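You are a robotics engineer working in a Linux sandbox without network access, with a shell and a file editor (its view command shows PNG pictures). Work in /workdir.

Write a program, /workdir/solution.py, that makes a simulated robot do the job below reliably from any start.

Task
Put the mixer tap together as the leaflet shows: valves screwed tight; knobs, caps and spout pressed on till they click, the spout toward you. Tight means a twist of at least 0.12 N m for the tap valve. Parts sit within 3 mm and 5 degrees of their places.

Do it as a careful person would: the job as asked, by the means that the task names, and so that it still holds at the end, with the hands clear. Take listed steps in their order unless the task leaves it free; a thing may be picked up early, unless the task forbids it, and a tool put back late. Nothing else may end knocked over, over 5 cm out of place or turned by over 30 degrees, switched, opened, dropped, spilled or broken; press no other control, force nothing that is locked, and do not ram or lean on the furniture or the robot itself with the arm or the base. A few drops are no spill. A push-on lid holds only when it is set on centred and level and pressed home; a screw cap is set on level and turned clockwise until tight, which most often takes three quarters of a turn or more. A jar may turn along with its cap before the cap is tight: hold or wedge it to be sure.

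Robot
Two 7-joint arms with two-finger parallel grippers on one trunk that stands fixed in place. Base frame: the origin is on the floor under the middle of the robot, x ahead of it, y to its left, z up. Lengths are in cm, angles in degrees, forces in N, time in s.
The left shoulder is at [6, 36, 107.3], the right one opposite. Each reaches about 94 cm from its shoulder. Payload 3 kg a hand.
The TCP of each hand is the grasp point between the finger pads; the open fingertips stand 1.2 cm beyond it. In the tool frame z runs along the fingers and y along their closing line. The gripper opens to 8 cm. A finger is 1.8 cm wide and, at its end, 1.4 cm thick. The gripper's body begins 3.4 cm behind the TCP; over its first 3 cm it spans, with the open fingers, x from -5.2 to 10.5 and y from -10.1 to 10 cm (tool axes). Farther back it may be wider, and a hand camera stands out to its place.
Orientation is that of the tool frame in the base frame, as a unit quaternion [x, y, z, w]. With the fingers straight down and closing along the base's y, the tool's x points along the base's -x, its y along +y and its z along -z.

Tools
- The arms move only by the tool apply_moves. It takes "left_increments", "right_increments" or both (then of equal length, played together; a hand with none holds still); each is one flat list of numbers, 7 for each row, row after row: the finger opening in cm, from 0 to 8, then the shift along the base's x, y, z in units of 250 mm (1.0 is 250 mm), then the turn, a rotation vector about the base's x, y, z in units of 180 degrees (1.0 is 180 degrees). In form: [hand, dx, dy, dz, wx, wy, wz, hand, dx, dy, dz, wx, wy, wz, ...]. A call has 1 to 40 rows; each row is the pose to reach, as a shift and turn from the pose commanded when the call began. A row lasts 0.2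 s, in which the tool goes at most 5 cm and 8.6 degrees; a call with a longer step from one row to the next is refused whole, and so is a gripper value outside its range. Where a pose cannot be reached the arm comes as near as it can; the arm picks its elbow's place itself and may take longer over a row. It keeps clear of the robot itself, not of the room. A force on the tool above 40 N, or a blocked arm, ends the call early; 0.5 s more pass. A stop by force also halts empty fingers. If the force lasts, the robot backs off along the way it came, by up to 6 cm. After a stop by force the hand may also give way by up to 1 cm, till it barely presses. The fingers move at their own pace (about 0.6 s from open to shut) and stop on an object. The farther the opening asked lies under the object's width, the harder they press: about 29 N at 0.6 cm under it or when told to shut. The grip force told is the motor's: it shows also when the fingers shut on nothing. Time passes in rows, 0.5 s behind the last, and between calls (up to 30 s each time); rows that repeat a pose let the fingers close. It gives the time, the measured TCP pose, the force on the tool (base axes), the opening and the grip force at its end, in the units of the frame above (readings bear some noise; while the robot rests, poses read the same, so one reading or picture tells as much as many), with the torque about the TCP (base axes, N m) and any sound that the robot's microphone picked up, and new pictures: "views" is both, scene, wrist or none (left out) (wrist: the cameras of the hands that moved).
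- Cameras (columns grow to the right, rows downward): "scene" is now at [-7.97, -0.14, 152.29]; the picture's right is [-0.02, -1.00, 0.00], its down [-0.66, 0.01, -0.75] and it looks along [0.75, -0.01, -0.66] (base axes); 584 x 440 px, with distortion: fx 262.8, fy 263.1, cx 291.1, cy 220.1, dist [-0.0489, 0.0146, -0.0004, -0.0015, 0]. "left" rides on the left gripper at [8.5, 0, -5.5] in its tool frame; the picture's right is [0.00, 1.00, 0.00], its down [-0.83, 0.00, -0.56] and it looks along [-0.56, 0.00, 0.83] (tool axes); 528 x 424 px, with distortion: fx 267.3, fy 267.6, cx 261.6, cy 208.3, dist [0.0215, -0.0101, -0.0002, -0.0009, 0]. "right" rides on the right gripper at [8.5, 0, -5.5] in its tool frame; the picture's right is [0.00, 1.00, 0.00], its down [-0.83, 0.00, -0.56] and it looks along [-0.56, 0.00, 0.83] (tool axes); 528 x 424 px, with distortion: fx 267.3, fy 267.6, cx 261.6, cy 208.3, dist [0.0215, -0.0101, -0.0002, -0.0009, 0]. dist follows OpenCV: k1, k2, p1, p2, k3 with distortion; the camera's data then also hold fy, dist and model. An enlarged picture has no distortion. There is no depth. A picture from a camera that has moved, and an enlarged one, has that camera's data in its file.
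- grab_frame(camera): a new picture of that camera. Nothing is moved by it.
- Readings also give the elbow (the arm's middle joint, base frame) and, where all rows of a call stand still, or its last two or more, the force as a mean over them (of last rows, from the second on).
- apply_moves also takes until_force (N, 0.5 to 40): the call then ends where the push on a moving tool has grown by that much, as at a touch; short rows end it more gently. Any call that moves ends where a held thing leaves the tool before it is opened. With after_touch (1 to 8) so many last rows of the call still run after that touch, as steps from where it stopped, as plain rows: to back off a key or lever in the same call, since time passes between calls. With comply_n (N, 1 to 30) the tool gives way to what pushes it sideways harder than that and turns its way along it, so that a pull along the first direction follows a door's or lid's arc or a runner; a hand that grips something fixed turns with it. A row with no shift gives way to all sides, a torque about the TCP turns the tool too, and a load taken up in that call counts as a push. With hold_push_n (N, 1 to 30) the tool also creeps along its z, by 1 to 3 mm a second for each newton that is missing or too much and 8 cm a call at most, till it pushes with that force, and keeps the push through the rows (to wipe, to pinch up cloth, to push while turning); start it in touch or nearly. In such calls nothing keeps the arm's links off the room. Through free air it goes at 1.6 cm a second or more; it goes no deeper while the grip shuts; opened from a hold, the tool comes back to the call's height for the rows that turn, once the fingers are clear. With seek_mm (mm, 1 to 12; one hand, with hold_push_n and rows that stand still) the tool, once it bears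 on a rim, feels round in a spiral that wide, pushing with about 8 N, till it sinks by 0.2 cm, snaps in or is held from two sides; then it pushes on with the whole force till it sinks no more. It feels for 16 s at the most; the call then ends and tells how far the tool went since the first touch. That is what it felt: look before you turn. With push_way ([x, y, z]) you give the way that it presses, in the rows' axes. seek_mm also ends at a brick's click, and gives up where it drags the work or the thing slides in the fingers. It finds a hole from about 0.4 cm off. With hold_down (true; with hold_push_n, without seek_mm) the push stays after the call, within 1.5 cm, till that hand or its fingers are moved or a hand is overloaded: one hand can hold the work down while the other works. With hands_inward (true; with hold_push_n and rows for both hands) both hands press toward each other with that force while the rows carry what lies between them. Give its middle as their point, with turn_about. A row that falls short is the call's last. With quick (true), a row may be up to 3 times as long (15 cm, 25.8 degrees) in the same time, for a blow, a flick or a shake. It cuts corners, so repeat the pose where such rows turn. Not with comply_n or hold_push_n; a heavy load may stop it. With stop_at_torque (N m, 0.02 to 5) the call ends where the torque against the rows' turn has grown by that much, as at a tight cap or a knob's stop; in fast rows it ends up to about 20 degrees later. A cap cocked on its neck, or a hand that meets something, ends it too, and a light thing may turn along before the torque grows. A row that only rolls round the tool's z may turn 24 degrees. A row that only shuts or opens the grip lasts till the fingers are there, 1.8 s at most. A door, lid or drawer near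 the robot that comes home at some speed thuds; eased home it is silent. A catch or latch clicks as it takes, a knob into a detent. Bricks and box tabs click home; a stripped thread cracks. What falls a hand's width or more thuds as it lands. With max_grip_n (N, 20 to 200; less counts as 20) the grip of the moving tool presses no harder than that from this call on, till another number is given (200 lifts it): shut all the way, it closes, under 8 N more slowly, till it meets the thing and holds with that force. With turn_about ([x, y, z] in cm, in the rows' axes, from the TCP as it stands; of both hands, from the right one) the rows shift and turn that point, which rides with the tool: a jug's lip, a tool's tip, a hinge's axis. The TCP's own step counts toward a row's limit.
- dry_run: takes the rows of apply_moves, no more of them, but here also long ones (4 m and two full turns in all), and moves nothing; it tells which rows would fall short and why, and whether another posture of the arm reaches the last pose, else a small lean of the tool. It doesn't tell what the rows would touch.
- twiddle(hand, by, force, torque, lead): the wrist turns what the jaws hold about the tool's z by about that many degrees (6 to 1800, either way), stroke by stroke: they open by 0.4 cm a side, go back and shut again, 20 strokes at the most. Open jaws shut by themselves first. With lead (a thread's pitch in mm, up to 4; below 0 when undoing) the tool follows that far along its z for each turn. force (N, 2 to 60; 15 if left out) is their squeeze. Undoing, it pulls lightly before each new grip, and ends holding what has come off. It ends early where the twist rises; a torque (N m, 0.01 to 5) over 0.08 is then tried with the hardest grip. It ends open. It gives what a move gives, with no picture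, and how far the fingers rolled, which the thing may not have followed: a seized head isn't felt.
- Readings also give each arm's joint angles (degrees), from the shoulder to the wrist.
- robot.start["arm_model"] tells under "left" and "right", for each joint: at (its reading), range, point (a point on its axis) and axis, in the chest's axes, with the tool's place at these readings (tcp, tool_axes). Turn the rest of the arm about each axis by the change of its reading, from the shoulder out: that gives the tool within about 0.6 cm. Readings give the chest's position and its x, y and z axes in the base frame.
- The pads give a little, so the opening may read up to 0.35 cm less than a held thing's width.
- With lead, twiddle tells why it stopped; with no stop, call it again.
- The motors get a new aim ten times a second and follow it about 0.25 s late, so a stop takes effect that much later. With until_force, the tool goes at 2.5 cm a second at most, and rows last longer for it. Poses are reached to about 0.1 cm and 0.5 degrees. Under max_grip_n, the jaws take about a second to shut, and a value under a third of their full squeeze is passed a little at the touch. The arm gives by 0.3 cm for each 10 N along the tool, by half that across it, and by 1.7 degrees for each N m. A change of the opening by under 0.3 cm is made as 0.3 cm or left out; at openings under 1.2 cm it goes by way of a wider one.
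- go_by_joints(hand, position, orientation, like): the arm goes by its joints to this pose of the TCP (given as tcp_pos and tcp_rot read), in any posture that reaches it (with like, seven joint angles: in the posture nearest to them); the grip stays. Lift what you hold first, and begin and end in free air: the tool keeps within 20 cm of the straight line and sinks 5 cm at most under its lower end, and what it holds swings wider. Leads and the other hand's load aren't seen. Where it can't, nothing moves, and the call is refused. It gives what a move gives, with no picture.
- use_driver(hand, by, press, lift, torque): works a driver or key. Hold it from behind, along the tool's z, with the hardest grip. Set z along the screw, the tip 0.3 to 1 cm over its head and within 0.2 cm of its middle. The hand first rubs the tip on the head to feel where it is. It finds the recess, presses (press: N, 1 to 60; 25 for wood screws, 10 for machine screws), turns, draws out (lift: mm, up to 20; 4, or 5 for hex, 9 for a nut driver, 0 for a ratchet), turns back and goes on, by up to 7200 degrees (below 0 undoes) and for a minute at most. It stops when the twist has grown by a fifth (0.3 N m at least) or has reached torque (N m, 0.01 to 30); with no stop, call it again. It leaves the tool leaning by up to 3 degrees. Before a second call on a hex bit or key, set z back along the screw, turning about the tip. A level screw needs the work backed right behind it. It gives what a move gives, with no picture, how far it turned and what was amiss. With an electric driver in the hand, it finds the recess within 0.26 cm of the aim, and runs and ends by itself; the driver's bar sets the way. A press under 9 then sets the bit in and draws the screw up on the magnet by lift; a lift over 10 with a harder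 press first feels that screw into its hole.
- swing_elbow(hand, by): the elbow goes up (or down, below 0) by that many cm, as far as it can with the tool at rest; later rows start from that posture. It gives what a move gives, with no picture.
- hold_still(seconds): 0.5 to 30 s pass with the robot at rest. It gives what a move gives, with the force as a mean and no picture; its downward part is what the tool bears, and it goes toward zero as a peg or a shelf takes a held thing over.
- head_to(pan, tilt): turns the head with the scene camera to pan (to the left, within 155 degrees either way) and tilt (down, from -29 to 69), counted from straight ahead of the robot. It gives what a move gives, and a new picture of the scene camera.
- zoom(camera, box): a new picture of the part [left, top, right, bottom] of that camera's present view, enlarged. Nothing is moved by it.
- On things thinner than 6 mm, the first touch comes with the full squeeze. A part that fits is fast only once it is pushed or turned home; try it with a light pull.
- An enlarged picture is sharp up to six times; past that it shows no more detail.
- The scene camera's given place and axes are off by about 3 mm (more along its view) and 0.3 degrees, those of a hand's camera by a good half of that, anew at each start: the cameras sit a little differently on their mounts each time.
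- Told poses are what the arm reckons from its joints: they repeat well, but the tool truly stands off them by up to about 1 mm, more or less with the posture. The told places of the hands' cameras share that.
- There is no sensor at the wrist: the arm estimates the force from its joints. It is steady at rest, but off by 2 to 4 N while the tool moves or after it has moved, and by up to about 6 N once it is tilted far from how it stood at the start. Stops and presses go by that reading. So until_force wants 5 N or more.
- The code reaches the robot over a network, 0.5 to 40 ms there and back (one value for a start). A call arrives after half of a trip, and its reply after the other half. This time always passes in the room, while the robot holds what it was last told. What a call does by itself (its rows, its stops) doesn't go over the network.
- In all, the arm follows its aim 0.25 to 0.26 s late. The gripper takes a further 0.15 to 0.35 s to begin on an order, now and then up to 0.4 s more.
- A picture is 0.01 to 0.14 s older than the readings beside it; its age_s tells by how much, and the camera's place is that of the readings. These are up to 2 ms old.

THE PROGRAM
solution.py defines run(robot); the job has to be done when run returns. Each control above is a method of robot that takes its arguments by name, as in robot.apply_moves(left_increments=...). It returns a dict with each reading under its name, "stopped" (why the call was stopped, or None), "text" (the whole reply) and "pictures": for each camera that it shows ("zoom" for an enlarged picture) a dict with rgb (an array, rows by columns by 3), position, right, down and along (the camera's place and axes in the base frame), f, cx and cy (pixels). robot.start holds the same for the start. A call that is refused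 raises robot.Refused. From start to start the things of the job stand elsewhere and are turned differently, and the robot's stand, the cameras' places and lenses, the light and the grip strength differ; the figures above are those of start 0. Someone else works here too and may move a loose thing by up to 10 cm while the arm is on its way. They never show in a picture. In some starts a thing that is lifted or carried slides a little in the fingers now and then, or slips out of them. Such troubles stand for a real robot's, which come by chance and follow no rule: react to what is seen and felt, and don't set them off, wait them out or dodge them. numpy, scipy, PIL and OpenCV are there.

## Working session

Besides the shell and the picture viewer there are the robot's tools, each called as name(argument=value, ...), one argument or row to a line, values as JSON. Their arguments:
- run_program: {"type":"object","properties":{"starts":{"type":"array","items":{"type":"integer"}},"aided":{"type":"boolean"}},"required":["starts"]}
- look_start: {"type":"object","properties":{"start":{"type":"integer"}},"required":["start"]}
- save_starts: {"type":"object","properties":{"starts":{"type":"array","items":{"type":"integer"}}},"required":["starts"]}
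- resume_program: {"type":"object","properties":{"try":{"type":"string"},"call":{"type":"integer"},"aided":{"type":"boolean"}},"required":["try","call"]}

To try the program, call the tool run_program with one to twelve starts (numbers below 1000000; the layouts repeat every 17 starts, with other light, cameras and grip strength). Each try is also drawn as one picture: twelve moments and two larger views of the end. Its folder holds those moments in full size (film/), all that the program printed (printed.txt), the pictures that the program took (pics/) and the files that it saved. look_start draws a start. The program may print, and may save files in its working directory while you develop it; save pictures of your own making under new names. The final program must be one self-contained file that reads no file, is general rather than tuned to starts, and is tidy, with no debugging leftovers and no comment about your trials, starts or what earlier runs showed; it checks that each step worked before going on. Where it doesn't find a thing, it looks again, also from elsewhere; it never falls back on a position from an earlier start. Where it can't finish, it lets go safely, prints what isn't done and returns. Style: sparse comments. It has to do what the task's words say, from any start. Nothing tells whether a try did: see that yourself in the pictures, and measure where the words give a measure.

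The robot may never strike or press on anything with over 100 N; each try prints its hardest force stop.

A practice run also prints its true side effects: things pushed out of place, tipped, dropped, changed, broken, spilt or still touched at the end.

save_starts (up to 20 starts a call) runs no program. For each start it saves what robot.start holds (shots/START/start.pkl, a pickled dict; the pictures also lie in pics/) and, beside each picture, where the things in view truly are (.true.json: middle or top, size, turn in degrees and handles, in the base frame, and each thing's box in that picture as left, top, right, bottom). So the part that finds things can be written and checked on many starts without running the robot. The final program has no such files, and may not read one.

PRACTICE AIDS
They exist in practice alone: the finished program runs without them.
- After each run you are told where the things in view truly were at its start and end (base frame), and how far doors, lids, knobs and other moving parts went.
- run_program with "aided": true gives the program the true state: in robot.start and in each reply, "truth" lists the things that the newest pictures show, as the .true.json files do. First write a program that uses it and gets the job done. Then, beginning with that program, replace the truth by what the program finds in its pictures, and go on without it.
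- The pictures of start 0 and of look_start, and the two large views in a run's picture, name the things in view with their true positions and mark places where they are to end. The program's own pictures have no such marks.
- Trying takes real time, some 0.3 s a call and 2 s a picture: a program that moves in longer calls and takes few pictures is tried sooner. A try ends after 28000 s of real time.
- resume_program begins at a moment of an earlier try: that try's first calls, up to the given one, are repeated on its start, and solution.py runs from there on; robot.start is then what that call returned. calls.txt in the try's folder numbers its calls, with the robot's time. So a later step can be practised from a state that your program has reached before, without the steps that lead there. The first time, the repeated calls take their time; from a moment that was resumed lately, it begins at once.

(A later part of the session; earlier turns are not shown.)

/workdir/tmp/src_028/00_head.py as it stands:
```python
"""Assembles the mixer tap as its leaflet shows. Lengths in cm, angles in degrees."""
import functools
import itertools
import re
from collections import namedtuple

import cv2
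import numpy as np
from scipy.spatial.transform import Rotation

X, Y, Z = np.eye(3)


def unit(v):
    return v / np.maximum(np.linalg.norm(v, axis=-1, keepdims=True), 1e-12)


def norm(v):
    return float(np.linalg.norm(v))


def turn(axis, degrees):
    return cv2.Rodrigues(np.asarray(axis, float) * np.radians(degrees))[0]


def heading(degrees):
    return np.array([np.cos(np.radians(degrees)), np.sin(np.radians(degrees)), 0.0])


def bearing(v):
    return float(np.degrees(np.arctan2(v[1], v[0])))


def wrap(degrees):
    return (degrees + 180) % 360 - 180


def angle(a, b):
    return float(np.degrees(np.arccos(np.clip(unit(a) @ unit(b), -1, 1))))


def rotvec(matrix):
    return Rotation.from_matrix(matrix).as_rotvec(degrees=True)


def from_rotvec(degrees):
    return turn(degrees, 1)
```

```bash
cd /workdir && wc -l src/* && cat build.sh
```

```text
    48 src/00_head.py
    26 src/05_dev.py
   157 src/10_view.py
   200 src/20_solid.py
    45 src/22_fit.py
   119 src/25_parts.py
   136 src/27_find.py
   112 src/30_arm.py
   125 src/35_room.py
   293 src/40_hand.py
   120 src/50_grips.py
   166 src/60_bench.py
   195 src/70_plan.py
   203 src/75_scout.py
   233 src/80_job.py
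   183 src/85_fitter.py
   174 src/90_job.py
  2535 total
#!/bin/bash
# build.sh [extra files]: solution.py = src + extra
cd /workdir; for f in src/*.py "$@"; do cat $f; echo; echo; done > solution.py; python -c "import ast;ast.parse(open('/workdir/solution.py').read())"
```

```bash
cd /workdir && cat src/00_head.py src/05_dev.py src/10_view.py src/20_solid.py src/22_fit.py
```

```text
"""Assembles the mixer tap as its leaflet shows. Lengths in cm, angles in degrees."""
import contextlib
import functools
import itertools
import re
from collections import namedtuple

import cv2
import numpy as np
from scipy.spatial.transform import Rotation

X, Y, Z = np.eye(3)


def unit(v):
    return v / np.maximum(np.linalg.norm(v, axis=-1, keepdims=True), 1e-12)


def norm(v):
    return float(np.linalg.norm(v))


def turn(axis, degrees):
    return cv2.Rodrigues(np.asarray(axis, float) * np.radians(degrees))[0]


def heading(degrees):
    return np.array([np.cos(np.radians(degrees)), np.sin(np.radians(degrees)), 0.0])


def bearing(v):
    return float(np.degrees(np.arctan2(v[1], v[0])))


def wrap(degrees):
    return (degrees + 180) % 360 - 180


def angle(a, b):
    return float(np.degrees(np.arccos(np.clip(unit(a) @ unit(b), -1, 1))))


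def rotvec(matrix):
    return Rotation.from_matrix(matrix).as_rotvec(degrees=True)


def from_rotvec(degrees):
    return turn(degrees, 1)
import time as _time
np.set_printoptions(precision=3, suppress=True, linewidth=200)
_N = [0]
def note(*a, pics=()):
    _N[0] += 1
    with open('notes.txt', 'a') as f: print(_N[0], *[round(float(x), 3) if isinstance(x, (float, np.floating)) else x for x in a], file=f)
    ims = []
    for v, *sets in pics:
        im = np.ascontiguousarray(v.rgb.clip(0, 255).astype(np.uint8))
        for pts, col in zip(sets, ((0, 255, 255), (255, 0, 255), (0, 255, 0))):
            for u in v.project(pts):
                if abs(u).max() < 5000: cv2.circle(im, (int(u[0] * 8), int(u[1] * 8)), 4, col, -1, cv2.LINE_AA, 3)
        ims.append(cv2.copyMakeBorder(im[:900], 0, max(0, 425 - im.shape[0]), 0, 0, 0))
    if ims:
        cv2.imwrite(f"n{_N[0]:03d}_{str(a[0]).replace(' ', '_')}.jpg", np.hstack(ims)[..., ::-1], [1, 88])
def drawn(views, shape, pose):
    return [(v, pose.apply(outline(v, shape, pose, 0.12)[0])) for v in views]
def brief(r):
    return [l[:170] for l in r['text'].split('\n') if not any(l.startswith(k) for k in ('left_','right_','chest','head','time_s','truth','left joints','right joints'))]
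def tru(hand, kind, near):
    T = [t for t in hand.readings.get('truth') or [] if t['name'] == kind.name]
    if not T: return ''
    t = min(T, key=lambda t: norm(t['centre'] - near.p)); return f"TRUE d{(t['centre'] - near.apply(kind.middle if kind is not SPOUT else [4.35, 0, 7.8])).round(2)} tilt {t['tilt']}"
_T0 = _time.time()
import resource as _res
def hand_time(job): return f"q={[int(h.reading('joint angles')[2]) for h in job.hands]} mb={_res.getrusage(0).ru_maxrss//1024} t={job.hands[0].readings['time_s']:.0f} real={_time.time() - _T0:.0f} cpu={_time.process_time():.0f}"
# ---------------------------------------------------------------- pictures

# Colours as the shift of log(red / green) and log(blue / green) from the table's wood.
PAINTS = {"wood": (0, 0), "grey": (-0.19, 0.26), "red": (0.6, 0.16), "blue": (-0.42, 0.72),
          "green": (-0.52, -0.14), "brass": (0.03, -0.3)}


class View:
    """An undistorted picture with its camera. ground: points that are mostly bare table, if such are known."""

    def __init__(self, pic):
        self.rgb = np.asarray(pic["rgb"], np.float32)
        self.pos = np.array(pic["position"], float)
        self.axes = np.array([pic["right"], pic["down"], pic["along"]], float)
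        self.f = float(pic["f"])
        self.c = np.array([pic["cx"], pic["cy"]], float) - 0.5
        self.size = np.array(self.rgb.shape[1::-1])
        self.screens, self.cache = [], {}
        self.ground = None

    def blocked(self, pts):
        """Which points lie behind one of the screens: (pose, shape) of things in the way."""
        hidden = np.zeros(len(pts), bool)
        for pose, shape in self.screens:
            hidden |= shape.hides(pose.local(pts), pose.local(self.pos))
        return hidden

    def project(self, pts):
        v = (pts - self.pos) @ self.axes.T
        return self.f * v[..., :2] / np.maximum(v[..., 2:], 1e-3) + self.c

    def on_level(self, px, z):
        d = (np.asarray(px, float) - self.c) / self.f @ self.axes[:2] + self.axes[2]
        return self.pos + d * ((z - self.pos[2]) / np.minimum(d[..., 2:], -1e-3))

    def scale(self, point):
        return self.f / max((point - self.pos) @ self.axes[2], 1e-3)

    def inside(self, px, margin=2):
        return np.all((px > margin) & (px < self.size - 1 - margin), axis=-1)

    def log(self, blur):
        key = ("log", blur)
        if key not in self.cache:
            self.cache[key] = np.log(cv2.GaussianBlur(self.rgb, (0, 0), blur) + 14)
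        return self.cache[key]

    def field(self, blur):
        """Edge direction as a doubled angle, with a strength that saturates at one."""
        key = ("field", blur)
        if key not in self.cache:
            img = self.log(blur)
            mean = img.mean(2, keepdims=True)
            img = mean + 2 * (img - mean)
            gx = cv2.Sobel(img, cv2.CV_32F, 1, 0, scale=blur / 8)
            gy = cv2.Sobel(img, cv2.CV_32F, 0, 1, scale=blur / 8)
            xx, yy, xy = (gx * gx).sum(2), (gy * gy).sum(2), (gx * gy).sum(2)
            total = xx + yy + 1e-9
            ridge = np.sqrt(total)
            peak = cv2.dilate(ridge, np.ones((2 * int(round(1.5 * blur)) + 1,) * 2, np.uint8))
            gain = (ridge / peak) ** 2 / (total + 0.04 ** 2)
            self.cache[key] = np.dstack([(xx - yy) * gain, 2 * xy * gain])
        return self.cache[key]

    def paint(self, colour):
        """A mask of the pixels that have this colour."""
        if colour not in self.cache:
            img = self.log(1.0)
            tint, light = img[..., ::2] - img[..., 1:2], img.mean(2)
            woody = (np.abs(tint - [0.22, -0.31]) < [0.15, 0.17]).all(2)
            known = woody.mean() > 0.1
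            if self.ground is not None:
                px = self.project(self.ground)
                woody, known = tuple(px[self.inside(px)].astype(int).T[::-1]), True
            tint -= np.median(tint[woody], axis=0) if known else np.float32([0.22, -0.29])
            light = light - (np.median(light[woody]) if known else 4.8)
            nearest = np.argmin([((tint - np.float32(p)) ** 2).sum(2) for p in PAINTS.values()], axis=0)
            nearest[self.rgb.max(2) == 0] = len(PAINTS)
            masks = {name: nearest == i for i, name in enumerate(PAINTS)}
            around = cv2.morphologyEx(light, cv2.MORPH_CLOSE, np.ones((41, 41), np.uint8))
            masks["black"] = (nearest <= 1) & (light < around - 0.35) & (light < -0.25)
            masks["white"] = masks["grey"] & ~masks["black"]
            self.cache.update({name: mask.astype(np.float32) for name, mask in masks.items()})
        return self.cache[colour]

    def painted(self, colour, pts):
        """The share of the points that show this colour."""
        return sample(self.paint(colour), self.project(pts)).mean(-1)

    def normals(self, pts, tangents):
        d = self.project(pts + 0.01 * tangents) - self.project(pts)
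        return unit(np.stack([-d[..., 1], d[..., 0]], -1))

    def support(self, pts, tangents, blur, shifts=np.zeros((1, 3))):
        """How well the picture shows an edge at each model point, from -1 to 1, for each shift."""
        n = self.normals(pts, tangents)
        e = sample(self.field(max(1, round(2 * blur) / 2)), self.project(pts + shifts[:, None]))
        return e[..., 0] * (n[..., 0] ** 2 - n[..., 1] ** 2) + e[..., 1] * 2 * n[..., 0] * n[..., 1]

    def snap(self, pts, tangents, reach):
        """The nearest strong edge across each model point: pixel, normal, weight."""
        px, n = self.project(pts), self.normals(pts, tangents)
        t = np.arange(-reach - 1, reach + 1.01, 0.5)
        along = np.stack([-n[:, 1], n[:, 0]], -1)
        line = px[:, None] + t[:, None] * n[:, None]
        img = self.cache.setdefault("root", np.sqrt(cv2.GaussianBlur(self.rgb, (0, 0), 0.8) + 14))
        prof = sum(sample(img, line + k * along[:, None]) for k in (-1.5, 0, 1.5)) / 3
        g = np.linalg.norm(prof[:, 2:] - prof[:, :-2], axis=2)
        t = t[1:-1]
        peak = (g[:, 1:-1] >= g[:, 2:]) & (g[:, 1:-1] > g[:, :-2])
        k = np.argmax(g[:, 1:-1] * peak * np.exp(-(t[1:-1] / reach) ** 2), axis=1) + 1
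        i = np.arange(len(px))
        a, b, c = g[i, k - 1], g[i, k], g[i, k + 1]
        offset = t[k] + 0.25 * np.clip((a - c) / np.minimum(a - 2 * b + c, -1e-9), -1, 1)
        weight = b ** 2 / (b ** 2 + 0.3 ** 2) * peak[i, k - 1] * self.inside(px, reach + 2)
        return px + offset[:, None] * n, n, weight


def panorama(tiles):
    """One picture from enlarged parts of the same view."""
    f = max(t["f"] for t in tiles)
    corners = np.array([(np.array([[0, 0], t["rgb"].shape[1::-1]]) - [t["cx"], t["cy"]]) * f / t["f"] for t in tiles])
    origin = np.floor(corners[:, 0].min(0))
    size = tuple(int(c) for c in corners[:, 1].max(0) - origin)
    rgb = np.zeros(size[::-1] + (3,), np.uint8)
    for tile, corner in zip(tiles, corners):
        k = f / tile["f"]
        warp = np.column_stack([k * np.eye(2), corner[0] - origin + (k - 1) / 2])
        cv2.warpAffine(np.ascontiguousarray(tile["rgb"], np.uint8), warp, size, rgb, borderMode=cv2.BORDER_TRANSPARENT)
    return View(dict(tiles[0], rgb=rgb, f=f, cx=-origin[0], cy=-origin[1]))


def sample(img, px):
    flat = np.asarray(px, np.float32).reshape(-1, 2)
    count = len(flat)
    flat = np.concatenate([flat, np.zeros((1000 - count % 1000, 2), np.float32)]).reshape(-1, 1000, 2)
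    out = cv2.remap(img, flat, None, cv2.INTER_LINEAR, borderMode=cv2.BORDER_CONSTANT)
    return out.reshape((-1,) + img.shape[2:])[:count].reshape(px.shape[:-1] + img.shape[2:])


def polish(items, x, slack, reach):
    """One robust least-squares step toward the edges. items: (view, x -> points and tangents)."""
    found = [view.snap(*model(x), reach) for view, model in items]
    weight = np.concatenate([f[2] for f in found])
    stiffness = np.maximum(np.asarray(slack, float), 1e-4) ** -2

    def misses(y):
        return np.concatenate([((view.project(model(y)[0]) - px) * n).sum(1)
                               for (view, model), (px, n, _) in zip(items, found)])

    r = misses(x)
    jac = np.stack([(misses(x + 1e-3 * e) - r) / 1e-3 for e in np.eye(len(x))], 1)
    step = np.zeros(len(x))
    for _ in range(5):
        w = 0.1 * weight / (1 + ((r + jac @ step) / (0.35 * reach)) ** 2)
        step = -np.linalg.solve(jac.T @ (jac * w[:, None]) + np.diag(stiffness), jac.T @ (w * r) + x * stiffness)
    return x + step
# ---------------------------------------------------------------- shapes

def frame(axis):
    """A rotation whose third column is the given axis."""
    z = unit(np.asarray(axis, float))
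    x = unit(np.cross(Y if abs(z[1]) < 0.9 else X, z))
    return np.column_stack([x, np.cross(z, x), z])


class Pose:
    """A place and an orientation; a @ b is b expressed outside of a."""

    def __init__(self, p, r=np.eye(3)):
        self.p, self.r = np.array(p, float), np.array(r, float)

    def __matmul__(self, other):
        return Pose(self.apply(other.p), self.r @ other.r)

    def __add__(self, shift):
        return Pose(self.p + shift, self.r)

    def apply(self, pts):
        return np.asarray(pts, float) @ self.r.T + self.p

    def local(self, pts):
        return (pts - self.p) @ self.r

    def inverse(self):
        return Pose(-self.p @ self.r, self.r.T)

    @property
    def axis(self):
        return self.r[:, 2]


def about(pose, point, rot):
    """The pose turned about a point."""
    return Pose(point + rot @ (pose.p - point), rot @ pose.r)


def segment(a, b, spacing):
    a, b = np.array(a, float), np.array(b, float)
    count = max(2, int(norm(b - a) / spacing))
    return a + np.outer((np.arange(count) + 0.5) / count, b - a), np.tile(unit(b - a), (count, 1))


def joined(pieces):
    return tuple(np.concatenate(column) for column in zip(*pieces))


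class Solid:
    """A turned shape from its closed (radius, height) profile; a third entry marks a soft corner."""
    CELL = 0.01

    def __init__(self, *profile):
        self.profile = np.array([p[:2] for p in profile], float)
        self.sharp = np.array([len(p) == 2 and p[0] > 0 for p in profile])
        self.radius, self.top = self.profile.max(0)
        self.foot, self.middle = self.profile[:, 1].min(), self.top / 2 * Z
        cells = np.round((self.profile - [0, self.foot]) / self.CELL).astype(np.int32) + [0, 4]
        mask = np.zeros(cells.max(0)[::-1] + 5, np.uint8)
        cv2.fillPoly(mask, [cells], 1)
        self.mask = cv2.erode(mask, np.ones((3, 3), np.uint8)).astype(bool)

    def contains(self, pts):
        r = np.hypot(pts[..., 0], pts[..., 1]) / self.CELL + 0.5
        h = (pts[..., 2] - self.foot) / self.CELL + 4.5
        rows, cols = self.mask.shape
        return self.mask[np.clip(h, 0, rows - 1).astype(int), np.clip(r, 0, cols - 1).astype(int)]

    def hides(self, pts, eye):
        steps = np.concatenate([np.arange(0.03, 0.5, 0.03), np.arange(0.5, 7, 0.08)])
        return self.contains(pts[:, None] + steps[:, None] * unit(eye - pts)[:, None]).any(1)

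    def lines(self, eye, spacing):
        """Creases and silhouettes as pieces of (points, tangents)."""
        pieces = []
        for i, (r, h) in enumerate(self.profile):
            if self.sharp[i]:
                a = np.linspace(0, 2 * np.pi, max(10, int(2 * np.pi * r / spacing)), endpoint=False)
                c, s = np.cos(a), np.sin(a)
                pieces.append((np.stack([r * c, r * s, h + 0 * a], 1), np.stack([-s, c, 0 * a], 1)))
            j = (i + 1) % len(self.profile)
            r2, h2 = self.profile[j]
            if h2 - h > 0.25 and r > 0 and (self.sharp[i] or self.sharp[j] or abs(unit(eye)[2]) < 0.5):
                cos = (r + (r2 - r) / (h2 - h) * (eye[2] - h)) / max(np.hypot(*eye[:2]), 1e-6)
                for side in (-1, 1) if abs(cos) < 0.97 else ():
                    out = heading(bearing(eye) + side * np.degrees(np.arccos(cos)))
                    pieces.append(segment(r * out + h * Z, r2 * out + h2 * Z, spacing))
        return pieces

    def edges(self, eye, spacing):
        """Edge points that show from the eye, with their tangents, in the shape's own axes."""
        pts, tangents = joined(self.lines(eye, spacing))
        shown = ~self.hides(pts, eye)
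        return pts[shown], tangents[shown]

    def section(self):
        """The corners of the narrowest cut through the axis."""
        return np.vstack([self.profile, self.profile * [-1, 1]])

    def skin(self):
        """Points all over the surface."""
        ring = np.vstack([segment([*a, 0], [*b, 0], 0.25)[0]
                          for a, b in zip(self.profile, np.roll(self.profile, 1, 0))] +
                         [np.pad(self.profile, ((0, 0), (0, 1)))])
        return np.vstack([np.outer(ring[:, 0], heading(a)) + np.outer(ring[:, 1], Z) for a in range(0, 360, 10)])


class Nut(Solid):
    """A turned shape with a hexagonal stretch whose flats face along y."""

    def __init__(self, flats, low, high, *profile):
        super().__init__(*profile)
        self.flats, self.span = flats, (low, high)

    def contains(self, pts):
        across = np.abs(pts @ np.array([heading(a) for a in (30, 90, 150)]).T).max(-1)
        between = (pts[..., 2] > self.span[0]) & (pts[..., 2] < self.span[1] - 0.01)
        return super().contains(pts) | (between & (across < self.flats / 2 - 0.01))

    def section(self):
        return np.vstack([super().section(), list(itertools.product((-self.flats / 2, self.flats / 2), self.span))])

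    def skin(self):
        corner, (low, high) = self.flats / np.sqrt(3), self.span
        return np.vstack([super().skin(), Solid((0, low), (corner, low), (corner, high), (0, high)).skin()])

    def lines(self, eye, spacing):
        corners = [self.flats / np.sqrt(3) * heading(a) for a in range(0, 420, 60)]
        low, high = (h * Z for h in self.span)
        pieces = super().lines(eye, spacing)
        for a, b in zip(corners, corners[1:]):
            pieces += [segment(a + low, a + high, spacing), segment(a + high, b + high, spacing)]
        return pieces


class SwanNeck(Solid):
    """A turned foot with a tube that rises from it and arches over toward x."""

    def __init__(self, bore, rise, bend, outlet, *profile):
        super().__init__(*profile)
        self.tube, self.rise, self.bend = bore, rise, bend
        self.middle = np.array([bend, 0, (rise + bend + bore) / 2])
        a = np.radians(np.arange(0, 181, 3))
        arch = (np.stack([bend - bend * np.cos(a), 0 * a, rise + bend * np.sin(a)], 1),
                np.stack([np.sin(a), 0 * a, np.cos(a)], 1))
        self.spine = joined([segment(self.top * Z, rise * Z, 0.25), arch,
                             segment([2 * bend, 0, rise], [2 * bend, 0, outlet], 0.25)])

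    def lines(self, eye, spacing):
        pts, tangents = self.spine
        side = self.tube * unit(np.cross(tangents, eye - pts))
        return super().lines(eye, spacing) + [(pts + side, tangents), (pts - side, tangents)]

    def hides(self, pts, eye):
        ray, to = unit(eye - pts), self.spine[0] - pts[:, None]
        along = np.maximum((to * ray[:, None]).sum(2), 0)
        gap = np.linalg.norm(to - along[..., None] * ray[:, None], axis=2).min(1)
        return super().hides(pts, eye) | (gap < 0.9 * self.tube)

    def skin(self):
        pts, tangents = self.spine
        return np.vstack([super().skin()] + [pts + 1.1 * self.tube * (c * Y + s * np.cross(tangents, Y))
                                             for c, s, _ in map(heading, range(0, 360, 20))])


class Blocks:
    """Boxes given by their low and high corners."""

    def __init__(self, boxes):
        self.boxes = np.array(boxes, float)

    def edges(self, eye, spacing):
        return np.zeros((0, 3)), np.zeros((0, 3))

    def hides(self, pts, eye):
        ray = (eye - pts)[:, None, None] + 1e-9
        crossings = np.sort((self.boxes - pts[:, None, None]) / ray, axis=2)
        enter, leave = crossings[:, :, 0].max(2), crossings[:, :, 1].min(2)
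        return ((enter < leave) & (leave > 0) & (enter < 1)).any(1)


class Group:
    """Shapes fixed to each other, each with its offset."""

    def __init__(self, *members):
        self.members = [(np.array(offset, float), shape) for offset, shape in members]

    def edges(self, eye, spacing):
        pieces = []
        for offset, shape in self.members:
            pts, tangents = shape.edges(eye - offset, spacing)
            pieces.append((pts + offset, tangents))
        pts, tangents = joined(pieces)
        shown = ~self.hides(pts, eye)
        return pts[shown], tangents[shown]

    def hides(self, pts, eye):
        return np.any([shape.hides(pts - offset, eye - offset) for offset, shape in self.members], axis=0)
def outline(view, shape, pose, spacing):
    """The shape's edge points that the view can show, in the shape's axes."""
    pts, tangents = shape.edges(pose.local(view.pos), spacing)
    world = pose.apply(pts)
    shown = view.inside(view.project(world)) & ~view.blocked(world)
    return pts[shown], tangents[shown]


def grid(*spans, step):
    return np.array(list(itertools.product(*[np.arange(-s, s + 1e-6, step) if s else [0.0] for s in spans])))


def search(views, shape, poses, shifts, blur, bonus=0.0, spacing=0.25):
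    """The best of the given poses and shifts, with its share of supported edge."""
    best = -1.0, poses[0]
    for pose in poses:
        total, count = np.zeros(len(shifts)), 0
        for view in views:
            pts, tangents = outline(view, shape, pose, spacing)
            if len(pts):
                total += view.support(pose.apply(pts), tangents @ pose.r.T, blur * view.scale(pose.p), shifts).sum(1)
                count += len(pts)
        total = total / max(count, 1) + bonus
        k = np.argmax(total)
        if count > 8 and total[k] > best[0]:
            best = total[k], pose + shifts[k]
    return best


def refine(views, shape, pose, slack, basis=np.eye(3), reaches=(6, 4, 3, 2)):
    """The fitted pose and its support. slack: play in shift and turn along the basis' axes."""
    def moved(x):
        return Pose(pose.p + basis @ x[:3], from_rotvec(basis @ x[3:]) @ pose.r)

    def model(pts, tangents):
        return lambda x: (moved(x).apply(pts), tangents @ moved(x).r.T)

    x = np.zeros(6)
    for reach in reaches:
        shown = [(view, outline(view, shape, moved(x), 0.1)) for view in views]
        items = [(view, model(*edges)) for view, edges in shown if len(edges[0]) > 8]
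        if not items:
            return 0.0, pose
        x = polish(items, x, slack, reach)
    return float(np.concatenate([view.support(*m(x), 1.5)[0] for view, m in items]).mean()), moved(x)
```

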